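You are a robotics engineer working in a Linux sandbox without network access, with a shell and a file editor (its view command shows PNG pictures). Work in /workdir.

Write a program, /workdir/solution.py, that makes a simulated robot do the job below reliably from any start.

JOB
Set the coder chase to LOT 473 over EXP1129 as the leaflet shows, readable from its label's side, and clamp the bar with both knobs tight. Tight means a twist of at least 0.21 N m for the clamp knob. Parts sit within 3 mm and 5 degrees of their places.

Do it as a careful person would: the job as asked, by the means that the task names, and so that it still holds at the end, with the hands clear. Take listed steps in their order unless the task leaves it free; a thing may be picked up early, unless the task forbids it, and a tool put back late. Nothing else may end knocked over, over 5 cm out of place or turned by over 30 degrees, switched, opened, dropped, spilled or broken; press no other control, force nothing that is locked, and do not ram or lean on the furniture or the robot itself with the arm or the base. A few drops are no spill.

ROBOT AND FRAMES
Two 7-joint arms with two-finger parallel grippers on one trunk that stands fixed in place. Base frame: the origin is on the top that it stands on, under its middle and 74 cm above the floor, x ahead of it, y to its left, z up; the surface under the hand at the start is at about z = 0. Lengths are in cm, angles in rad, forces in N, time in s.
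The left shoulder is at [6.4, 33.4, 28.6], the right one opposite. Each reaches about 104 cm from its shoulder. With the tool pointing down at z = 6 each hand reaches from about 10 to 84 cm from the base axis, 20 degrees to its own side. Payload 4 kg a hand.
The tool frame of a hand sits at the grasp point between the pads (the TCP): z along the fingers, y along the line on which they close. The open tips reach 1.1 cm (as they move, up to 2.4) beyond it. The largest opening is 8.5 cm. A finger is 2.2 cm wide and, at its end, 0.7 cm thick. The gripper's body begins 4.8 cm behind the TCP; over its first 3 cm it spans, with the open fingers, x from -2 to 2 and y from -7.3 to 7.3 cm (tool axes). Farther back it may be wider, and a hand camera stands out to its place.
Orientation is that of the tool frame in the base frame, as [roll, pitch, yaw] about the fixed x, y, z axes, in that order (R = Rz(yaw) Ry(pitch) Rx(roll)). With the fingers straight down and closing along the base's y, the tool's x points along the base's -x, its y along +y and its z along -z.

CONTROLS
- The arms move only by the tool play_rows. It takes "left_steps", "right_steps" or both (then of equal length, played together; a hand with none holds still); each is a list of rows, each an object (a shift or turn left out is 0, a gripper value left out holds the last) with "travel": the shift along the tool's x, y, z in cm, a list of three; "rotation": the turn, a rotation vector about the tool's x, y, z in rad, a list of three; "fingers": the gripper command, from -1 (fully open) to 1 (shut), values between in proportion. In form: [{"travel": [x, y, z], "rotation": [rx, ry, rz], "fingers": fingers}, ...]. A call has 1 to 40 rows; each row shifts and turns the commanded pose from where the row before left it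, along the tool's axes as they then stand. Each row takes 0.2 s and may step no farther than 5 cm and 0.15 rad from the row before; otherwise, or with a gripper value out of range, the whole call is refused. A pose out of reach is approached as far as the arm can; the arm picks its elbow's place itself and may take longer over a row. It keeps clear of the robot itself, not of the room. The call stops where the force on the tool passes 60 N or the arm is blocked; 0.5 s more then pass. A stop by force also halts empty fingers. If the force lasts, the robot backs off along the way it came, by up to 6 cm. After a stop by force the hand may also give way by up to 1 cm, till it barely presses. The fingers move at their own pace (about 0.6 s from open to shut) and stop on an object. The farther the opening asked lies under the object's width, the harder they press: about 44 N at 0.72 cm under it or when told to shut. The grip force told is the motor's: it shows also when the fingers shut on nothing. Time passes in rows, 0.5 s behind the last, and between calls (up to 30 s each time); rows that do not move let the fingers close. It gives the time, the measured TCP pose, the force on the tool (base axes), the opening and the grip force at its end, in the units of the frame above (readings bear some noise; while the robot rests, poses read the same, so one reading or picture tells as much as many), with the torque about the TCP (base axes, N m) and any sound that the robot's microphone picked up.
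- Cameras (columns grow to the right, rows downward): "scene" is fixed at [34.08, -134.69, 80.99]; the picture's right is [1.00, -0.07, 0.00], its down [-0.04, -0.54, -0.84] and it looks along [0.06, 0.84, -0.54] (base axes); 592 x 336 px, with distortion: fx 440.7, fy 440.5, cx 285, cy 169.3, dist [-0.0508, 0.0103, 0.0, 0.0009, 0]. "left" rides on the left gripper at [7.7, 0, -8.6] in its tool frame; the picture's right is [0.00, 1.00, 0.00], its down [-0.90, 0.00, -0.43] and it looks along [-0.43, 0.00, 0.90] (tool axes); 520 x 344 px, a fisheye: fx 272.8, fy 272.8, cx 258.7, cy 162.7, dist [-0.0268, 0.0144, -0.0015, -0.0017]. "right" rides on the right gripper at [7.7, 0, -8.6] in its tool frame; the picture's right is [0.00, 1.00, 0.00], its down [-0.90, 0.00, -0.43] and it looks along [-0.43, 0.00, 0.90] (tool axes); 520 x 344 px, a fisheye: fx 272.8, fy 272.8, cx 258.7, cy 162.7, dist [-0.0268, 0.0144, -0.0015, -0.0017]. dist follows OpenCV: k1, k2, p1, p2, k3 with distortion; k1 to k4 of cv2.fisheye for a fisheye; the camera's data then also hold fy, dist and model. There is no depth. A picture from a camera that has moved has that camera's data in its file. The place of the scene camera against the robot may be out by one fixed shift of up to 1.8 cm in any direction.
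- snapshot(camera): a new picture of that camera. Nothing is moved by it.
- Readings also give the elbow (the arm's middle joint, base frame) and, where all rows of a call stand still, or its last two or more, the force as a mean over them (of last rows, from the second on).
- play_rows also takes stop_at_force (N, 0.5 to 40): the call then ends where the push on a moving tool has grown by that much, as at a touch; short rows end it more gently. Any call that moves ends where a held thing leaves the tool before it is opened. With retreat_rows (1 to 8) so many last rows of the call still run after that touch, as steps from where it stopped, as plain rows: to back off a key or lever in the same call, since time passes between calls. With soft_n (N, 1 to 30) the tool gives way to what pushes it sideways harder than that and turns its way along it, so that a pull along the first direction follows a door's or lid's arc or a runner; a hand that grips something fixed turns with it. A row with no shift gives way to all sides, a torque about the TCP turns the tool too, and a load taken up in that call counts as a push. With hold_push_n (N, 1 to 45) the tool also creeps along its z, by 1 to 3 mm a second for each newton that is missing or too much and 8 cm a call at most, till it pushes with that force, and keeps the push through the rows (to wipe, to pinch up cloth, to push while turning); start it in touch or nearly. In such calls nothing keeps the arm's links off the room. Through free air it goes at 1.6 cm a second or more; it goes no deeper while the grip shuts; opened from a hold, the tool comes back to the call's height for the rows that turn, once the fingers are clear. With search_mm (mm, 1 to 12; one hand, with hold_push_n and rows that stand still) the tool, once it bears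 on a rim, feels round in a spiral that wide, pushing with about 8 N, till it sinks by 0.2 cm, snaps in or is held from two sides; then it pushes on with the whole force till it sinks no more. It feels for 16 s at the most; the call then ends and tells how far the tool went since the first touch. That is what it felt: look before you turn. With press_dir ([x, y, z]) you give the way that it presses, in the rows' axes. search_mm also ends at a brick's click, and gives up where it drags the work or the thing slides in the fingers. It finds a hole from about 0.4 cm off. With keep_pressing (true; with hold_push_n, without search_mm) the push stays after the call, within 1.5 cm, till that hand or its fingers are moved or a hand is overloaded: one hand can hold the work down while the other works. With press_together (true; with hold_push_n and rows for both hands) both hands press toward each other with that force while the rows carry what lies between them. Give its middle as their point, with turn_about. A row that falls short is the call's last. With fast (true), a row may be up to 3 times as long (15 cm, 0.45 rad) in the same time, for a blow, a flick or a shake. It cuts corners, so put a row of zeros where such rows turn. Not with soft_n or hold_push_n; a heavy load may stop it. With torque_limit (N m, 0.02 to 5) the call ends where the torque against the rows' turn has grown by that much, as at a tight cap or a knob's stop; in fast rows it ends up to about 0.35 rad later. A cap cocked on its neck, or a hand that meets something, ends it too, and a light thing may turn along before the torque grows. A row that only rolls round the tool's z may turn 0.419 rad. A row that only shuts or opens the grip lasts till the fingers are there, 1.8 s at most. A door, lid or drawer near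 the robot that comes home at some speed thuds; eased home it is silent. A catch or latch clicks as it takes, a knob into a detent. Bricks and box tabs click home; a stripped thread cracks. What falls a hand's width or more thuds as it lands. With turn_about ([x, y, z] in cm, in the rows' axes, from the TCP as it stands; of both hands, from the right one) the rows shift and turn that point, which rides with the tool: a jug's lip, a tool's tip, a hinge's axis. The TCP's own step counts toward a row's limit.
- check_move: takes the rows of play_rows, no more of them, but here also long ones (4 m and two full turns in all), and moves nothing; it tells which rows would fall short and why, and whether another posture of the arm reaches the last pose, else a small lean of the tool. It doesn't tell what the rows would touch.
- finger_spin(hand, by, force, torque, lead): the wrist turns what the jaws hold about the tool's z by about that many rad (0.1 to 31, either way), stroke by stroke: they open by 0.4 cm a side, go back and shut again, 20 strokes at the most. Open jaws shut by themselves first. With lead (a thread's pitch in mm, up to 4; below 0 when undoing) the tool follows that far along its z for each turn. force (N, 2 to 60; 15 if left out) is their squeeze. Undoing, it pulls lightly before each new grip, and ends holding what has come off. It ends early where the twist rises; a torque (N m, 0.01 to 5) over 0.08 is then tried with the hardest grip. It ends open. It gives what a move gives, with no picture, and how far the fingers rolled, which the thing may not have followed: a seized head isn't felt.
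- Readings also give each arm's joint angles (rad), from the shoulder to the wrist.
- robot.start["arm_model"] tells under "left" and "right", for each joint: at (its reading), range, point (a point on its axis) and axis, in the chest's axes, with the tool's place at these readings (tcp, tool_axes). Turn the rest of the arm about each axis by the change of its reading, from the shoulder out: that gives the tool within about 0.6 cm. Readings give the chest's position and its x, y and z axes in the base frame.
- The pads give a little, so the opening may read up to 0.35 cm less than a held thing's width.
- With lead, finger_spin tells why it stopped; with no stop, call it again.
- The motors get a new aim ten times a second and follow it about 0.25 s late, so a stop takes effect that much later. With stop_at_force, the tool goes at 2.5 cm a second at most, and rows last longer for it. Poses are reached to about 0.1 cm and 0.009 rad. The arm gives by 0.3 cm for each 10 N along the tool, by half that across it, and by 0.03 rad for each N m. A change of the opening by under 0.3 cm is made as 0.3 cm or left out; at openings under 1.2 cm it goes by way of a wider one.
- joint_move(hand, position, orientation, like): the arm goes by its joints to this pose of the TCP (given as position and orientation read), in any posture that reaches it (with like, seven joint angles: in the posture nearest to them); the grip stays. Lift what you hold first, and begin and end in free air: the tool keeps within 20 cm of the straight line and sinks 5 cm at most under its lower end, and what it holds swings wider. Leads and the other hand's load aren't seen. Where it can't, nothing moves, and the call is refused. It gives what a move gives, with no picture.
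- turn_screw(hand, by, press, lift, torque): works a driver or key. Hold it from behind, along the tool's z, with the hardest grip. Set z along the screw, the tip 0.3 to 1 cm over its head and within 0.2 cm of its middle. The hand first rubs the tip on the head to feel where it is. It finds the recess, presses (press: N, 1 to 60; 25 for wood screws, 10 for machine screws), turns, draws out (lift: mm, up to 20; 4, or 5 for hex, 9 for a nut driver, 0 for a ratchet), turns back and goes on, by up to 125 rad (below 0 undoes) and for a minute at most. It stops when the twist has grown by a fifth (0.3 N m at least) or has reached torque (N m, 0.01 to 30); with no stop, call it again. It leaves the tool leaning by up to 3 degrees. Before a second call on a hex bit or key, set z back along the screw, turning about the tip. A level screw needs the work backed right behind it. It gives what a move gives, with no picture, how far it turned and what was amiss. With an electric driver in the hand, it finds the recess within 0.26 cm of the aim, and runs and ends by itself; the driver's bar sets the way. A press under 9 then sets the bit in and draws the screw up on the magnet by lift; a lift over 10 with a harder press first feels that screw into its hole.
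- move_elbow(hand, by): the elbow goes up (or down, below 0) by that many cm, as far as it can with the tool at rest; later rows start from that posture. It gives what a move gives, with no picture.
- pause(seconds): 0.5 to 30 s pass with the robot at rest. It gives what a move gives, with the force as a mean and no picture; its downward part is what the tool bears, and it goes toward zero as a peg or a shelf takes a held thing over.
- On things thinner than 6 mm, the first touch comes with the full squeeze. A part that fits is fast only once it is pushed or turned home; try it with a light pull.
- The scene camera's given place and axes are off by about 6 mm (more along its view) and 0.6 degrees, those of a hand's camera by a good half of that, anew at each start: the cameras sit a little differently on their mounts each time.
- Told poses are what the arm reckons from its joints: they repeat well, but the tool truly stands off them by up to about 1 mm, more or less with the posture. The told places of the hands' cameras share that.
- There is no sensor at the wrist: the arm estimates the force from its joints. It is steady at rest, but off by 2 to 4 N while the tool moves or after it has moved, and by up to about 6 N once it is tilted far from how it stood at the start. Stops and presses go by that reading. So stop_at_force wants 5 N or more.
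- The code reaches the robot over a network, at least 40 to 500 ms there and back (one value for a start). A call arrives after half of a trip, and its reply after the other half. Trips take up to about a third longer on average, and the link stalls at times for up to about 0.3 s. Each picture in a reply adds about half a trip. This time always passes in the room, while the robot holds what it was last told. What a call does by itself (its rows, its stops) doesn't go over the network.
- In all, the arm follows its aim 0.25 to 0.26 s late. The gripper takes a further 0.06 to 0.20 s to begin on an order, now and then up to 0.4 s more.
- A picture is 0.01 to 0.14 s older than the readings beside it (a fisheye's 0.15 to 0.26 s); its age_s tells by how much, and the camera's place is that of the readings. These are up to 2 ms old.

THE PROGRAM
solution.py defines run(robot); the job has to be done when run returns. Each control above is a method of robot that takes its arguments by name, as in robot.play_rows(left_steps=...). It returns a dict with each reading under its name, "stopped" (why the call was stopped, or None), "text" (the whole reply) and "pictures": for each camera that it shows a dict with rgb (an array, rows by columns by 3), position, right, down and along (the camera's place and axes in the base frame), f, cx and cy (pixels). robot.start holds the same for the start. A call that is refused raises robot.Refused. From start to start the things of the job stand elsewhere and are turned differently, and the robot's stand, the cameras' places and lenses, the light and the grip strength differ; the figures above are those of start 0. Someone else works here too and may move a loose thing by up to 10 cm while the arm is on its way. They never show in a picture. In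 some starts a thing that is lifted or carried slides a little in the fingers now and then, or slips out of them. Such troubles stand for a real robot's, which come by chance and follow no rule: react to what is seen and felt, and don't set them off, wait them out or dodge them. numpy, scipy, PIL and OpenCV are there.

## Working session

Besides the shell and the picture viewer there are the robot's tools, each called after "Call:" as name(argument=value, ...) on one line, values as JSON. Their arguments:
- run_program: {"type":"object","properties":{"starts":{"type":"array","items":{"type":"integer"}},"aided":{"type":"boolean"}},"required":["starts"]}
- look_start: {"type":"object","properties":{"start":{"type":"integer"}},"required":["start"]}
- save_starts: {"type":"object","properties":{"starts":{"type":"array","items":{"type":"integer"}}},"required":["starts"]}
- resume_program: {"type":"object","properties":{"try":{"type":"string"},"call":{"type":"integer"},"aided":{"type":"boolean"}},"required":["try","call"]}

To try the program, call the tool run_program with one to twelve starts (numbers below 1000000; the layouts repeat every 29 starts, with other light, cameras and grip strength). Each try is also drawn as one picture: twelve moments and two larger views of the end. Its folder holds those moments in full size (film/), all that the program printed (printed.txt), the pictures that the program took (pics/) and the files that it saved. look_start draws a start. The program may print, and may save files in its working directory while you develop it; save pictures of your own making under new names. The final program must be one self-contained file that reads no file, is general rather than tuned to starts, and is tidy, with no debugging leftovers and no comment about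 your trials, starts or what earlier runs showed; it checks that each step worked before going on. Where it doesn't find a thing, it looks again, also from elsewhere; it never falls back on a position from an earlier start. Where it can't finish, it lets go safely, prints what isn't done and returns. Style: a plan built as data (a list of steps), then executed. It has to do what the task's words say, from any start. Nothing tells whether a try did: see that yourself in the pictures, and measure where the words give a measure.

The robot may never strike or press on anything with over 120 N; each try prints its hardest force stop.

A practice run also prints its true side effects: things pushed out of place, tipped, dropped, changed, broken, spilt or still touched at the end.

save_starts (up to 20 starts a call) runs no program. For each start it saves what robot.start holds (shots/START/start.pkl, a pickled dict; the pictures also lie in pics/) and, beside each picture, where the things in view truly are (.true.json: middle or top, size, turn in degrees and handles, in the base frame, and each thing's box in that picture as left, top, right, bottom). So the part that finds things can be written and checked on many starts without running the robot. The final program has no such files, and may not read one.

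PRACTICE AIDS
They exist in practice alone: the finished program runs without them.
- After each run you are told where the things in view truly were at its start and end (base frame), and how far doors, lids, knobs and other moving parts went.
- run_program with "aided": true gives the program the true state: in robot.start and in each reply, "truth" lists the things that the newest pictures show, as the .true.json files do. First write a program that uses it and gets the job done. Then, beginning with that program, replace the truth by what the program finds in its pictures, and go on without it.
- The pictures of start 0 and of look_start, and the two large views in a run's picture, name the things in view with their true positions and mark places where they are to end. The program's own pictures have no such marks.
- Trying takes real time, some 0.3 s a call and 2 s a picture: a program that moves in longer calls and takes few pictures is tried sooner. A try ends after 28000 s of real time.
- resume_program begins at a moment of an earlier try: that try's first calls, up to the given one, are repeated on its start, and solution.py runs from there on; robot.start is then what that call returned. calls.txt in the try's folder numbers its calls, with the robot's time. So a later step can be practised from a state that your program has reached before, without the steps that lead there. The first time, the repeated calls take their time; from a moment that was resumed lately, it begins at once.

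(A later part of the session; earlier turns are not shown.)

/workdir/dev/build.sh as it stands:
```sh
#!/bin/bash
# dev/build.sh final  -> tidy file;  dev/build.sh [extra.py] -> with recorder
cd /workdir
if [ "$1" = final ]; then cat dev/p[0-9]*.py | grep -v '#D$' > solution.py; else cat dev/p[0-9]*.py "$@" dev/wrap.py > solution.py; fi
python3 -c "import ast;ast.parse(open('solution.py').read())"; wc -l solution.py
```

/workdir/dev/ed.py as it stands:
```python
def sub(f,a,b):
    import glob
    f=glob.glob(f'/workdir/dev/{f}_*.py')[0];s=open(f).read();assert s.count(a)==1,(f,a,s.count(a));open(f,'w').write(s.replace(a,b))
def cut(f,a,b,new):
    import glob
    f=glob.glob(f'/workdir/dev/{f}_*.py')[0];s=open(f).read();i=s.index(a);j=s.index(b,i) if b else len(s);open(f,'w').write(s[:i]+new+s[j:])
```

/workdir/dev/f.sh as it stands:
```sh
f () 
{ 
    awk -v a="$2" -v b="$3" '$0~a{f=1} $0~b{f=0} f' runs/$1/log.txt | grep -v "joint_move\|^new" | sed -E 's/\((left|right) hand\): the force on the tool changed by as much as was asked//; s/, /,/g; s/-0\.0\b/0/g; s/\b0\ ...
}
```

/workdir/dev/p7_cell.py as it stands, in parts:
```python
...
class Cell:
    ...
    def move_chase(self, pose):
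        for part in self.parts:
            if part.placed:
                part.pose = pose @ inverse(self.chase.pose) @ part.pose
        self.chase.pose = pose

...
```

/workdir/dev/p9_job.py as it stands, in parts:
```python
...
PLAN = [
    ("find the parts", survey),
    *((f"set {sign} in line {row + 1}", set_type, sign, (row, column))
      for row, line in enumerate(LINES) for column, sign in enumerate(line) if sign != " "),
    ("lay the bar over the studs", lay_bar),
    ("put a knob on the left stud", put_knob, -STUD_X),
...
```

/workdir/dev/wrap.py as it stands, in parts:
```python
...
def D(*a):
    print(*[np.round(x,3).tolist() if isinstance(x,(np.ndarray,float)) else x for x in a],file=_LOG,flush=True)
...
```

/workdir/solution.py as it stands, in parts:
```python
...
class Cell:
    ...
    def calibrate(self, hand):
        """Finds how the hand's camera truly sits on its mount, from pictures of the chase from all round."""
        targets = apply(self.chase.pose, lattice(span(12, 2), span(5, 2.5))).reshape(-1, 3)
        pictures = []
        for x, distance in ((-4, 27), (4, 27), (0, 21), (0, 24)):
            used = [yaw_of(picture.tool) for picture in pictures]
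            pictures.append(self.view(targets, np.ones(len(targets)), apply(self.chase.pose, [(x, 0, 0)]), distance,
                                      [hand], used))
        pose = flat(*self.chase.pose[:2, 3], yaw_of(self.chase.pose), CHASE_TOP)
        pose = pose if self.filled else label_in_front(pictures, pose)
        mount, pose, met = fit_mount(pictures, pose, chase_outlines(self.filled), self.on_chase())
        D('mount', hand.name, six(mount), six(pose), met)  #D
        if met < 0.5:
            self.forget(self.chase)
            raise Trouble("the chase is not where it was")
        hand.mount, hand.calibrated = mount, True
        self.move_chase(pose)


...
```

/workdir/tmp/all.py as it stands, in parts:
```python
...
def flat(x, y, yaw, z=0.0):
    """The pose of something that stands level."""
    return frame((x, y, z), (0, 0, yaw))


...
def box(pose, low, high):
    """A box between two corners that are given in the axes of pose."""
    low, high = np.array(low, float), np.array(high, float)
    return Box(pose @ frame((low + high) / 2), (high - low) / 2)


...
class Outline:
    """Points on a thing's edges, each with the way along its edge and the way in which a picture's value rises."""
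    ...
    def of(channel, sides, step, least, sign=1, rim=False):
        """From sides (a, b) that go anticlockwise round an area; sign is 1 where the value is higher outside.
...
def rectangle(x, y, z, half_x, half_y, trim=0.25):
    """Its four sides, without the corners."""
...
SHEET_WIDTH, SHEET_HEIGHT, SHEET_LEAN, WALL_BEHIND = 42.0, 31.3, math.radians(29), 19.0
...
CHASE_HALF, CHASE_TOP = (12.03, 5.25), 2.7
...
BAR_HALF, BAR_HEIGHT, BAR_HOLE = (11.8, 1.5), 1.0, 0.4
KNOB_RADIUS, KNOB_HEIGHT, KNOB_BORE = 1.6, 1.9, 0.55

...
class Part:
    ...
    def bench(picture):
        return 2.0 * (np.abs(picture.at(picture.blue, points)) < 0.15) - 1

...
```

```bash
cd /workdir; sed -n '440,446p;505,513p' runs/031_start80/calls.txt; grep -c REFUSED runs/031_start80/log.txt; grep -n REFUSED runs/031_start80/log.txt | cut -c1-150
```

```text
440 854.5 s play_rows
441 855.6 s play_rows
442 855.7 s check_move
443 857.4 s play_rows
444 857.5 s snapshot
445 859.1 s play_rows
446 864.1 s joint_move
505 948.0 s play_rows
506 956.0 s play_rows
507 957.7 s play_rows
508 957.8 s check_move
509 959.4 s play_rows
510 959.6 s snapshot
511 963.1 s joint_move
512 963.2 s snapshot
513 963.5 s check_move
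0
```

Call:
resume_program(try="031_start80", call=510)

```text
start 80: the program ran to its end; ended at 1536 s after 360 calls; force stops 0; side effects: none; picture: runs/032_start80/film.png
truly, at the start (base frame, cm): coder chase middle [35.9, -26.6, 3.4], turned -47.0 degrees; letter l type block middle [47.7, -57.9, 1.9], turned 53.0 degrees; letter o type block middle [30.1, 7.1, 1.9], turned 166.0 degrees; letter t type block middle [39.4, -49.4, 1.9], turned -37.0 degrees; four type block middle [33.9, 3.4, 1.9], turned 35.0 degrees; seven type block middle [29.3, -42.5, 1.9], turned 34.0 degrees; three type block middle [28.0, 1.2, 1.9], turned -142.0 degrees; letter e type block middle [55.1, -19.1, 1.9], turned 113.0 degrees; letter x type block middle [5.2, -8.3, 1.9], turned 22.0 degrees; letter p type block middle [59.6, -35.9, 1.9], turned -11.0 degrees; one type block middle [21.5, -25.3, 1.9], turned 152.0 degrees; one type block middle [26.2, -45.3, 1.9], turned -124.0 degrees; two type block middle [11.2, -24.3, 1.9], turned 170.0 degrees; nine type block middle [53.8, -33.1, 1.9], turned 24.0 degrees; clamp bar middle [43.4, -19.5, 0.5], turned -40.0 degrees; clamp knob middle [8.4, -18.9, 1.0], turned -28.0 degrees
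truly, at the end (base frame, cm): coder chase middle [35.9, -26.6, 3.4], turned -47.0 degrees; letter l type block middle [33.3, -19.8, 2.3], turned -47.0 degrees; letter o type block middle [34.8, -21.5, 2.3], turned -47.0 degrees; letter t type block middle [36.3, -23.2, 2.3], turned -47.0 degrees; four type block middle [39.4, -26.5, 2.3], turned -47.0 degrees; seven type block middle [40.9, -28.2, 2.3], turned -47.0 degrees; three type block middle [42.4, -29.8, 2.3], turned -47.0 degrees; letter e type block middle [29.5, -23.4, 2.3], turned -47.0 degrees; letter x type block middle [31.0, -25.0, 2.3], turned -47.0 degrees; letter p type block middle [32.5, -26.7, 2.3], turned -47.0 degrees; one type block middle [35.6, -30.0, 2.3], turned -48.0 degrees; one type block middle [34.0, -28.3, 2.3], turned -47.0 degrees; two type block middle [37.1, -31.6, 2.3], turned -47.0 degrees; nine type block middle [38.6, -33.3, 2.3], turned -48.0 degrees; clamp bar middle [36.0, -26.6, 4.7], turned -47.0 degrees; clamp knob middle [42.8, -34.1, 6.1], turned -48.0 degrees
The chase is set and clamped.
```

```bash
cd /workdir; . dev/f.sh; f 032_start80 "===== 17 " "===== 18 " 16;  f 032_start80 "===== 18 " "===== 19 " 50 | cut -c1-110
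```

```text
===== 17 tighten the left knob 959.6 call 0
# 2 snap left
  signs 7
chase fit [-0.541,0.023,0,0,0,0.027]
feel [0.078,0.004,0.039,0.015,0.174,-0.29] [0.1,-0.2,0.2]
stroke 0 2.96 0.3 [-2.1,-1.2,-0.2] [0,0.173,0.071] [-0.272,-0.08,0.021] -83.595
stroke 0 2.96 0.26 [-2.2,-1.6,0.3] [0.093,0.153,-0.034] [-0.136,-0.064,-0.054] -83.595
stroke 0 2.96 0.26 [-0.9,-1.4,-0.9] [0.011,0.125,-0.039] [-0.144,-0.033,-0.079] -83.48
stroke 0 2.96 0.21 [1.1,1.5,0.1] [0.006,0.083,-0.023] [-0.073,0.024,-0.023] -83.022
stroke 0 2.96 0.24 [-1.1,-1.4,-0.4] [0.033,0.046,-0.039] [-0.037,-0.021,-0.069] -83.193
stroke 0 2.96 0.17 [0.1,1.4,-0.6] [0.047,0.042,0.036] [-0.037,-0.038,-0.014] -83.48
stroke 0 2.96 0.33 [0.2,4.5,0.7] [-0.078,0.078,0.022] [-0.048,0.117,0.002] -83.193
stroke 0 2.96 0.18 [0.2,0.4,0.1] [-0.049,-0.027,0.077] [0.016,0.037,0.046] -83.193
stroke 0 2.96 0.21 [-0.1,0.9,-0.7] [-0.025,-0.034,0.081] [0.033,0.011,0.051] -83.308
stroke 0 2.96 0.17 [1.5,0.9,1.1] [-0.042,-0.027,0.016] [0.021,0.049,-0.004] -83.48
stroke 0 2.96 0.2 [0.4,1.0,-0.1] [-0.011,-0.025,0.022] [0.029,0.005,-0.018] -83.308
===== 18 tighten the right knob 1243.6 call 177
# 181 snap right
  signs 13
chase fit [-0.027,-0.001,0,0,0,-0.113]
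feel [-0.035,-0.008,0.018,0.198,0.058,-0.117] [-0.5,-0.4,2.2]
stroke 0 2.99 -0.01 [-7.1,-3.7,3.3] [0.089,0.121,0.082] [-0.261,-0.219,0.072] -83.595
stroke 0 2.99 0.04 [-3.2,1.2,1.8] [-0.021,0.206,0.017] [-0.19,0.065,-0.023] -83.365
stroke 0 2.99 0.09 [-4.1,-1.1,1.4] [0.066,0.113,-0.008] [-0.08,-0.056,-0.028] -83.193
stroke 0 2.96 -0.02 [-4.1,-0.6,2.2] [0.025,0.072,0.097] [-0.09,-0.046,0.067] -83.423
stroke 0 2.96 0.05 [-2.9,3.4,1.2] [-0.052,0.053,0.062] [-0.058,0.043,0.042] -83.365
stroke 0 2.96 0.06 [-1.1,0,-0.4] [-0.013,0.061,-0.033] [0.007,0.065,-0.053] -83.423
stroke 0 2.96 0.16 [-1.4,-0.8,-0.6] [-0.011,-0.002,-0.008] [0.013,0.01,-0.028] -83.48
stroke 0 2.96 0.09 [-0.9,0.1,1.2] [0,-0.015,0.017] [0.02,-0.008,-0.003] -83.423
stroke 0 2.96 0.02 [-1.8,-0.1,1.1] [-0.01,0.005,0.062] [0.007,0.017,0.042] -83.308
stroke 0 2.96 0.12 [-0.4,-0.4,0.8] [-0.034,-0.026,-0.043] [-0.029,-0.024,-0.073] -83.193
stroke 0 2.96 -0.07 [0,-2.6,0] [0.04,-0.019,0.012] [0.007,-0.042,-0.018] -83.48
stroke 0 2.96 0.08 [-3.8,-2.1,1.1] [0.092,0.002,0.017] [0.008,-0.076,-0.013] -83.595
stroke 0 2.96 0.13 [-1.2,0.8,0.8] [-0.011,0.07,0.092] [-0.04,0.044,0.072] -83.423
stroke 0 2.96 0.21 [-2.7,-2.7,0.8] [0.028,-0.003,-0.063] [-0.034,-0.064,-0.083] -83.48
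stroke 0 2.96 0.1 [-2.0,-2.1,1.3] [0.034,0.033,-0.028] [-0.015,-0.005,-0.058] -83.423
stroke 0 2.96 0.26 [-1.7,-0.7,-0.1] [0.008,0.05,0.047] [-0.013,0.024,0.017] -83.136
stroke 0 2.96 0.08 [-2.3,0,1.6] [0.017,0.012,0.032] [-0.028,-0.008,0.042] -83.423
stroke 0 2.96 0.21 [0.2,1.3,0.7] [-0.084,0.025,-0.013] [-0.041,0.058,-0.043] -83.423
stroke 0 2.96 0.08 [-1.1,-3.3,0.1] [0.044,-0.042,-0.008] [0.037,-0.049,-0.028] -83.365
stroke 0 2.96 0.18 [-3.5,-1.7,0.3] [-0.012,0.008,0.047] [-0.006,0.008,0.017] -83.079
stroke 0 2.96 0.11 [-1.6,-0.1,0.6] [0.017,-0.01,-0.058] [0.018,-0.018,-0.078] -83.308
stroke 0 2.96 0.04 [-3.6,-1.2,1.8] [0.047,0,0.027] [0.006,-0.046,-0.003] -83.537
stroke 0 2.96 0.08 [-0.6,1.5,1.6] [0.003,0.022,0.022] [-0.018,-0.005,0.002] -83.537
stroke 0 2.96 -0.08 [0.1,-0.5,1.3] [-0.035,0.027,0.017] [-0.028,0.019,-0.013] -83.136
stroke 0 2.96 0.21 [-1.9,0.5,1.1] [-0.003,-0.001,0.062] [0.004,0.002,0.042] -83.48
stroke 0 2.96 0.02 [-1.6,0.9,0.8] [0.049,-0.007,-0.003] [0,-0.041,-0.053] -83.48
stroke 0 2.96 0.08 [-1.8,0.9,1.7] [-0.027,0.014,0.042] [-0.016,0.009,0.022] -83.193
stroke 0 2.96 0.14 [0.5,-3.0,0.3] [0.042,0.003,0.007] [0.012,-0.026,-0.013] -83.709
stroke 0 2.96 0.04 [-2.8,-3.2,2.6] [0.103,-0.03,0.042] [-0.011,-0.132,0.032] -83.766
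stroke 0 2.96 0.07 [-4.2,-1.4,1.5] [-0.017,0.078,0.047] [-0.051,0.032,0.027] -83.595
# 342 play_rows {'torque_limit': 0.4} stopped in row 5 (right hand): the torque grew by the amount asked 1513.
stroke 1 2.96 -0.39 [-2.0,0.5,1.1] [0.005,0.034,0.072] [0.003,0.005,0.062] -39.19
# 347 play_rows {'torque_limit': 0.4} stopped in row 11 (right hand): the torque grew by the amount asked 1520
stroke 2 2.96 -0.28 [-1.1,0.6,0.7] [0.001,0.012,0.002] [0,-0.043,-0.008] -45.034
# 352 play_rows {'torque_limit': 0.4} stopped in row 2 (right hand): the torque grew by the amount asked 1526.
stroke 3 2.96 -0.11 [-1.5,1.8,0.1] [0,0.008,0.014] [0.02,0.008,0.014] -12.777
# 358 snap right
  fit knob  0.972
seated [0.004,-0.084,-0.264,0.012,0.01,-0.027] True
```

```bash
cd /workdir; grep "=====" runs/031_start80/log.txt | sed -n '9,13p'; cat > dev/x.py <<'EOF'
RESUME=('031_start80',12);ONLY=[12,13,14,15,16]
def moved(step,d):
    seen=[]
    def f(cell,*a):
        if not seen:
            seen.append(1);cell.move_chase(cell.chase.pose@flat(*d));D('MOVED',d)
        return step(cell,*a)
    return f
for i,d in ((12,(3,2,0.1)),(14,(-1.5,0.2,0.0)),(16,(2,-4,-0.2))):
    PLAN[i]=(PLAN[i][0],moved(PLAN[i][1],d),*PLAN[i][2:])
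EOF
dev/build.sh dev/x.py
```

```text
===== 8 set X in line 2 389.4 call 197
===== 9 set P in line 2 654.1 call 316
===== 10 set 1 in line 2 684.2 call 338
===== 11 set 1 in line 2 716.5 call 359
===== 12 set 2 in line 2 761.2 call 382
2245 solution.py
```

Call:
resume_program(try="031_start80", call=382)

```text
start 80: the program ran to its end; ended at 1432 s after 336 calls; force stops 0; side effects: none; picture: runs/033_start80/film.png
truly, at the start (base frame, cm): coder chase middle [35.9, -26.6, 3.4], turned -47.0 degrees; letter l type block middle [47.7, -57.9, 1.9], turned 53.0 degrees; letter o type block middle [30.1, 7.1, 1.9], turned 166.0 degrees; letter t type block middle [39.4, -49.4, 1.9], turned -37.0 degrees; four type block middle [33.9, 3.4, 1.9], turned 35.0 degrees; seven type block middle [29.3, -42.5, 1.9], turned 34.0 degrees; three type block middle [28.0, 1.2, 1.9], turned -142.0 degrees; letter e type block middle [55.1, -19.1, 1.9], turned 113.0 degrees; letter x type block middle [5.2, -8.3, 1.9], turned 22.0 degrees; letter p type block middle [59.6, -35.9, 1.9], turned -11.0 degrees; one type block middle [21.5, -25.3, 1.9], turned 152.0 degrees; one type block middle [26.2, -45.3, 1.9], turned -124.0 degrees; two type block middle [11.2, -24.3, 1.9], turned 170.0 degrees; nine type block middle [53.8, -33.1, 1.9], turned 24.0 degrees; clamp bar middle [43.4, -19.5, 0.5], turned -40.0 degrees; clamp knob middle [8.4, -18.9, 1.0], turned -28.0 degrees
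truly, at the end (base frame, cm): coder chase middle [35.9, -26.6, 3.4], turned -47.0 degrees; letter l type block middle [33.3, -19.9, 2.3], turned -47.0 degrees; letter o type block middle [34.8, -21.5, 2.3], turned -47.0 degrees; letter t type block middle [36.3, -23.2, 2.3], turned -47.0 degrees; four type block middle [39.4, -26.5, 2.3], turned -47.0 degrees; seven type block middle [40.9, -28.2, 2.3], turned -47.0 degrees; three type block middle [42.4, -29.8, 2.3], turned -47.0 degrees; letter e type block middle [29.4, -23.4, 2.3], turned -47.0 degrees; letter x type block middle [31.0, -25.0, 2.3], turned -47.0 degrees; letter p type block middle [32.5, -26.7, 2.3], turned -47.0 degrees; one type block middle [35.6, -30.0, 2.3], turned -47.0 degrees; one type block middle [34.0, -28.3, 2.3], turned -47.0 degrees; two type block middle [37.1, -31.7, 2.3], turned -47.0 degrees; nine type block middle [38.6, -33.3, 2.3], turned -47.0 degrees; clamp bar middle [35.9, -26.6, 4.7], turned -47.0 degrees; clamp knob middle [29.0, -19.1, 6.9], turned -15.0 degrees
set 2 in line 2: the chase is not where it was
lay the bar over the studs: the bar does not go into its place
lay the bar over the studs: the chase is not where it was
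put a knob on the right stud: the chase is not where it was
put a knob on the right stud: the chase is not where it was
The chase is set and clamped.
```

```bash
cd /workdir; grep "=====\|MOVED\|TROUBLE\|^chase\|mount\|signs\|searched\|^take\|forget" runs/033_start80/log.txt | cut -c1-140 | sed 's/, /,/g'
```

```text
===== 12 set 2 in line 2 761.4 call 0
MOVED (3,2,0.1)
take left the type 2 [0.023,-0.047,0.0,0.0,0.0,-0.829] [11.282,-24.293,3.8,170.135] 0.953 4.8 [-1.343,0.0,1.054,170.862,0.0,56.
take right the type 2 [0.206,0.11,0.0,0.0,0.0,0.415] [32.11,-41.206,3.8,-89.585] 0.971 4.8 [0.25,0.0,1.199,180.0,0.0,0.0]
chase met [0.231,0.048,0.111]
forget the chase [39.357,-27.401,2.685,-41.566]
TROUBLE the chase is not where it was
chase [36.5,-26.5,2.7,-50.0] 82.472
mount right [0.068,0.115,-0.418,-0.103,-0.164,-0.132] [35.933,-26.607,2.697,-0.034,-0.011,-47.139] 0.806
take right the type 2 [0.082,0.029,0.0,0.0,0.0,-0.03] [29.014,-38.029,3.8,-45.403] 0.975 4.8 [0.25,0.0,1.199,180.0,0.0,0.0]
chase met [1.0,0.953,0.875]
chase fit [0.035,-0.021,-0.012,-0.002,-0.002,-0.282]
===== 13 set 9 in line 2 920.5 call 87
take right the type 9 [-0.005,-0.038,0.0,0.0,0.0,-1.113] [53.866,-33.133,3.8,24.514] 0.97 4.8 [0.25,0.0,1.199,180.0,0.0,0.0]
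chase met [0.917,0.97,0.75]
chase fit [0.054,0.041,-0.01,-0.004,0.01,0.098]
===== 14 lay the bar over the studs 948.1 call 106
MOVED (-1.5,0.2,0.0)
take right the bar [0.358,0.351,0.0,0.0,0.0,0.087] [43.5,-19.461,1.0,-39.913] 0.0 5.0 [1.8,0.0,1.662,180.0,0.0,0.0]
  signs 0
chase met [0.0,0.848,0.867]
chase fit [-0.007,-0.132,-0.0,-0.0,0.0,-0.139]
searched [0.203,0.046,-2.485,0.067,0.194,1.047] [('stopped',None),('time',982.0),('the right tool went since the first touch',[0.0
  signs 0
chase met [0.0,0.867,0.8]
chase fit [-0.007,-0.105,-0.0,-0.0,0.0,0.086]
searched [0.086,-0.096,-2.47,-0.052,0.005,-0.056] [('stopped',None),('time',1004.1),('the right tool went since the first touch',[
  signs 0
chase met [0.0,0.881,0.733]
chase fit [-0.007,0.004,0.0,0.0,0.0,0.164]
searched [0.247,-0.042,-2.475,-0.067,-0.127,0.677] [('stopped',None),('time',1025.9),('the right tool went since the first touch',
TROUBLE the bar does not go into its place
mount right [0.016,0.173,-0.484,-0.049,-0.079,0.024] [34.568,-25.152,2.698,-0.054,-0.098,-47.334] 0.4
forget the chase [34.953,-25.563,2.675,-47.211]
TROUBLE the chase is not where it was
chase [36.0,-27.0,2.7,-48.0] 79.588
mount right [0.039,0.11,-0.437,-0.173,-0.093,-0.038] [35.93,-26.602,2.697,-0.026,-0.001,-47.157] 0.731
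take right the bar [0.071,0.078,0.0,0.0,0.0,-0.086] [26.106,-49.995,1.0,-45.086] 0.0 5.0 [1.8,0.0,1.662,180.0,0.0,0.0]
  signs 0
chase met [0.125,1.0,1.0]
chase fit [0.014,-0.058,-0.0,-0.0,0.0,-0.099]
===== 15 put a knob on the left stud 1149.4 call 197
mount left [0.001,0.072,0.339,0.454,0.146,-0.019] [35.871,-26.542,2.701,-0.112,0.004,-47.3] 0.866
take left the knob [-0.1,0.027,0.0,0.0,0.0,0.0] [8.304,-18.844,1.9,-30.0] 0.975 5.0 [0.0,0.0,1.132,180.0,0.0,0.0]
  signs 9
chase fit [0.027,0.093,0.0,0.0,-0.0,0.088]
===== 16 put a knob on the right stud 1220.7 call 231
MOVED (2,-4,-0.2)
take right the knob [0.177,0.006,0.0,0.0,0.0,0.0] [45.2,-12.221,1.9,-60.0] 0.97 5.0 [0.0,0.0,1.132,180.0,0.0,0.0]
  signs 0
chase met [0.0,0.0,0.0]
forget the chase [34.381,-30.684,2.709,-58.671]
TROUBLE the chase is not where it was
chase [38.0,-28.0,2.7,-48.0] 70.491
mount right [0.022,0.265,-0.405,0.085,0.031,-0.049] [38.179,-29.046,2.701,-0.054,-0.039,-47.179] 0.561
take right the knob [0.022,-0.102,0.0,0.0,0.0,-0.0] [32.087,-41.119,1.9,60.0] 0.985 5.0 [0.0,0.0,1.132,180.0,0.0,0.0]
  signs 0
chase met [0.083,0.317,0.357]
forget the chase [38.179,-29.046,2.701,-47.179]
TROUBLE the chase is not where it was
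chase [36.0,-27.5,2.7,-46.0] 94.059
mount right [0.092,0.213,-0.429,0.02,-0.19,0.034] [35.9,-26.581,2.698,-0.1,-0.062,-47.376] 0.864
take right the knob [0.029,0.006,0.0,0.0,0.0,0.0] [47.033,-19.778,1.9,-60.0] 0.97 5.0 [0.0,0.0,1.132,180.0,0.0,0.0]
  signs 3
chase fit [0.014,0.031,0.0,0.0,-0.0,0.024]
```

```bash
cd /workdir; grep -h "^mount" runs/0{2[5-9],3[01]}*/log.txt | awk '{print $NF}' | sort -n | head -12 | tr '\n' ' '; echo; for r in runs/0{2[0-9],3[01]}*; do echo "$(basename $r): $(grep TROUBLE $r/log.txt | cut -c9-60 | tr '\n' ';' | cut -c1-200)"; done
```

```text
0.804 0.839 0.841 0.846 0.849 0.851 0.855 0.859 0.867 0.869 0.87 0.871 
020_start42: the knob has to be taken in another way;
020_start45: the type L was not gripped;the type L is not where it was;the type L is not in sight;the type L is not in sight;the type L is not in sight;the type L is not in sight;the type L is not in sight;the typ
020_start47: the type L was not gripped;the type L is not where it was;no hand has room to take the type L;no hand has room to take the type L;no hand has room to take the type L;no hand has room to take the type 
020_start59: the type O has to be taken in another way;the type 4 was not gripped;the type 4 is not where it was;the type 4 is not where it was;the type 4 is not where it was;the type 4 is not in sight;the type 4 
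021_start45: 
022_start45: the type T was not gripped;the type T is not where it was;no hand has room to take the fallen block;the fallen block has to be taken in another way;the fallen block is not where it was;the fallen bloc
022_start47: the type 7 was not gripped;the type 7 is not where it was;the fallen block is not where it was;the fallen block is not where it was;the fallen block is not where it was;the fallen block has to be take
022_start59: the type T was not gripped;the type T is not where it was;
022_start60: the type O was not gripped;the type O is not where it was;the fallen block has to be taken in another way;the fallen block has to be taken in another way;the fallen block has to be taken in another wa
023_start45: 
023_start47: joint_move was refused: it found no way there; nothi;
023_start60: 
023_start61: joint_move was refused: it found no way there; nothi;
024_start45: the type T is not where it was;no free way for the left hand;joint_move was refused: it found no way there; nothi;joint_move was refused: it found no way there; nothi;joint_move was refused: it found 
025_start45: 
026_start45: the type T is not where it was;no hand has room to take the fallen block;no hand has room to take the fallen block;no hand has room to take the fallen block;
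027_start47: the type 7 is not where it was;
028_start60: the type O is not where it was;
029_start62: the type O does not go into its place;the type T was not gripped;
029_start64: the type 4 was not gripped;the type 4 was not gripped;the bar does not lie on the type;the bar is not in sight;the bar is not in sight;the bar is not in sight;the bar is not in sight;the bar is not in
029_start65: the type O was not gripped;the type 3 has to be taken in another way;
029_start66: the type O was not gripped;the type O is not where it was;the type O was not gripped;the type O is not where it was;the type O is not where it was;the type O is not where it was;the type O is not wher
029_start67: the type T slipped out of the fingers;the knob has to be taken in another way;
029_start68: the type L was not gripped;the type 4 was not gripped;the bar has slid too far in the fingers;the bar has slid too far in the fingers;
030_start64: 
030_start66: the type T slipped out of the fingers;
030_start69: the type L was not gripped;
030_start70: 
030_start71: the type T was not gripped;
030_start72: the type X slipped out of the fingers;
030_start73: the type P was not gripped;the type 2 is not in sight;the type 2 is not in sight;the type 2 is not in sight;the type 2 is not in sight;the type 2 is not in sight;the type 2 is not in sight;the type 2 
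030_start75: 
030_start77: the type 3 was not gripped;
030_start80: no hand has room to take the bar;no hand has room to take the bar;no hand has room to take the bar;no hand has room to take the bar;no hand has room to take the bar;no hand has room to take the bar;no
031_start102: the type T was not gripped;
031_start80: the type X was not gripped;
031_start81: 
031_start83: 
031_start84: the type X was not gripped;
031_start85: 
031_start86: 
031_start87: the knob was not gripped;
031_start91: the type L was not gripped;the fallen block was not gripped;grep: runs/025_start45/log.txt: No such file or directory
```

```bash
cd /workdir; for r in 029_start67 030_start66 030_start72; do echo $r; grep -B9 -A3 "slipped" runs/$r/log.txt | grep -v "^new\|fit type" | cut -c1-150| sed 's/, /,/g'; done; grep -h "^load" runs/03[01]*/log.txt | python3 -c "
import sys,numpy as np
A=np.array([eval(l[5:]) for l in sys.stdin]);print(len(A));b=(np.abs(A[:,:3]).max(1)>0.25)|(np.abs(A[:,3:]).max(1)>3);print(A[b].round(2))"
```

```text
029_start67
# 159 snap right
take right the type T [-0.026,0.13,0.0,0.0,0.0,0.603] [5.11,9.926,3.8,-134.397] 0.984 4.8 [0.25,-0.0,1.199,0.0,180.0,0.0]
feel [-0.03,-0.019,0.059,0.023,-0.0,-0.119] [-1.9,-1.6,0.9]
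gripped 2.79 39.6
# 164 snap right
held [0.107,0.039,0.073,0.0,0.0,0.0]
# 166 play_rows {} stopped in row 5 (right hand): the held thing left the tool 372.4
forget the type T [4.988,9.828,11.824,-134.278]
TROUBLE the type T slipped out of the fingers
# 169 joint_move {'hand': 'right'}  376.6
# 170 snap right
  silhouette [4.846,18.757] [0.695,0.647,0.642,0.656,0.659,0.662,0.892,0.894,0.892]
030_start66
feel [-0.007,-0.02,-0.001,-0.033,0.172,-0.314] [-0.6,1.0,1.0]
gripped 2.8 32.4
# 146 snap right
load [0.0,0.0,0.0,0.0,-0.0,-0.0]
held [0.097,0.018,-0.024,0.0,-0.0,-0.0] False
# 148 play_rows {} stopped in row 5 (right hand): the held thing left the tool 334.0
forget the type T [36.208,-52.353,11.828,114.224]
TROUBLE the type T slipped out of the fingers
# 150 joint_move {'hand': 'right'}  337.7
# 151 snap right
030_start72
feel [-0.007,-0.027,-0.021,-0.091,0.0,-0.163] [0.7,0.3,1.4]
gripped 2.79 23.2
# 223 snap left
load [0.0,0.0,0.0,0.0,0.0,-0.0]
held [-0.09,0.004,-0.064,0.0,0.0,-0.0] False
# 226 joint_move {'hand': 'left'} stopped (left hand): the held thing left the tool 475.3
forget the type X [17.216,-23.073,12.107,-45.493]
TROUBLE the type X slipped out of the fingers
# 229 joint_move {'hand': 'left'}  481.2
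# 230 snap left
600
[[ 1.30e-01  0.00e+00  1.40e-01 -6.00e-02  7.21e+00  2.60e-01]
 [-0.00e+00 -0.00e+00 -3.30e-01  1.00e-01 -1.59e+00 -3.20e-01]
 [-3.00e-02 -0.00e+00 -3.00e-01  8.00e-02  3.60e-01  2.00e-02]
 [-4.00e-02 -0.00e+00 -4.10e-01  1.20e-01  2.40e-01 -1.50e-01]
 [-8.00e-02  0.00e+00 -1.60e-01 -1.14e+00 -8.97e+00 -1.10e+00]
 [ 0.00e+00  0.00e+00  7.30e-01 -0.00e+00 -0.00e+00  0.00e+00]
 [ 2.00e-02  0.00e+00 -2.80e-01 -1.00e-01 -1.09e+00 -1.50e-01]
 [-3.00e-02 -1.00e-02 -2.70e-01  1.60e-01  1.20e+00 -1.20e-01]
 [ 3.00e-02 -0.00e+00 -8.00e-02  1.10e-01  1.18e+01 -1.90e-01]]
```

```bash
cd /workdir; cat > tmp/e.py <<'EOF'
exec(open('/workdir/dev/ed.py').read())
sub('p7','if met < 0.5:','if met < 0.62:')
EOF
python3 tmp/e.py; dev/build.sh final; awk 'length>120{print FILENAME": "FNR": "length": "$0}' dev/p*.py | grep -v '#D$'; python3 -m pyflakes solution.py 2>&1 | head; python3 - <<'EOF'
import ast,re,collections
src=open('/workdir/solution.py').read();t=ast.parse(src)
names=set()
for n in ast.walk(t):
    if isinstance(n,(ast.FunctionDef,ast.ClassDef)): names.add(n.name)
    if isinstance(n,ast.Name) and isinstance(n.ctx,ast.Store): names.add(n.id)
    if isinstance(n,ast.Attribute) and isinstance(n.ctx,ast.Store): names.add(n.attr)
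    if isinstance(n,ast.arg): names.add(n.arg)
print([n for n in names if len(re.findall(r'\b'+n+r'\b',src))<2])
for f in ast.walk(t):
    if isinstance(f,ast.FunctionDef):
        loads={n.id for n in ast.walk(f) if isinstance(n,ast.Name) and isinstance(n.ctx,ast.Load)}
        st={n.id for n in ast.walk(f) if isinstance(n,ast.Name) and isinstance(n.ctx,ast.Store)}|{a.arg for a in f.args.args}
        u=st-loads-{'_','self'}
        if u: print(f.name,u)
EOF
```

```text
2150 solution.py
dev/p3_picture.py: 154: 124:         With sign 0 it may be higher on either side.  Of a rim, only the sides count behind which the camera sees the bench.
dev/p4_room.py: 17: 121:             box(leaflet, (-half, 0, -1), (half, WALL_BEHIND, 0.5)), box(leaflet, (-half, 9, 0), (half, WALL_BEHIND, 14))]
dev/p5_parts.py: 278: 127:     return [Outline.of("light", pockets, 0.4, 0.06), Outline.of("blue", rectangle(0, 0, 0, *CHASE_HALF), 0.8, 0.025, rim=True),
dev/p7_cell.py: 185: 122:         A full chase has no pockets to go by.  Its signs then tell the pose, and its outline hardly more than confirms it.
dev/p8_grips.py: 31: 121:     """Aslant, a lying block can be stood up and one on its head laid down; other grips only get it to a better place."""
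dev/p9_job.py: 207: 121:     """How high the part stands above its seat; None if it shows there neither from the hand's place nor from another."""
python3.13: No module named pyflakes
['__str__', 'run', 'KNOB_RADIUS']
board {'yaw'}
plate {'yaw'}
strip {'yaw'}
```

```bash
cd /workdir; cat > tmp/e.py <<'EOF'
exec(open('/workdir/dev/ed.py').read())
sub('p3','With sign 0 it may be higher on either side.  Of a rim, only the sides count behind which the camera sees the bench.','With sign 0 it may be higher on either side.  Of a rim, only the sides far from the camera count.')
sub('p4','''            box(leaflet, (-half, 0, -1), (half, WALL_BEHIND, 0.5)), box(leaflet, (-half, 9, 0), (half, WALL_BEHIND, 14))]''','''            box(leaflet, (-half, 0, -1), (half, WALL_BEHIND, 0.5)),
            box(leaflet, (-half, 9, 0), (half, WALL_BEHIND, 14))]''')
sub('p5','''0.4, 0.06), Outline.of("blue", rectangle(0, 0, 0, *CHASE_HALF), 0.8, 0.025, rim=True),''','''0.4, 0.06),
            Outline.of("blue", rectangle(0, 0, 0, *CHASE_HALF), 0.8, 0.025, rim=True),''')
sub('p7',"A full chase has no pockets to go by.  Its signs then tell the pose, and its outline hardly more than confirms it.","A full chase has no pockets to go by.  Its signs then tell the pose or, if hidden, its outline confirms it.")
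sub('p8',"Aslant, a lying block can be stood up and one on its head laid down; other grips only get it to a better place.","Aslant, a lying block can be stood up and one on its head laid down; other grips only move it elsewhere.")
sub('p9',"How high the part stands above its seat; None if it shows there neither from the hand's place nor from another.","How high the part stands above its seat; None if neither this view nor a second one shows it there.")
sub('p5',"KNOB_RADIUS, KNOB_HEIGHT, KNOB_BORE = 1.6, 1.9, 0.55","KNOB_HEIGHT, KNOB_BORE = 1.9, 0.55")
EOF
python3 tmp/e.py; dev/build.sh
```

```text
2237 solution.py
```

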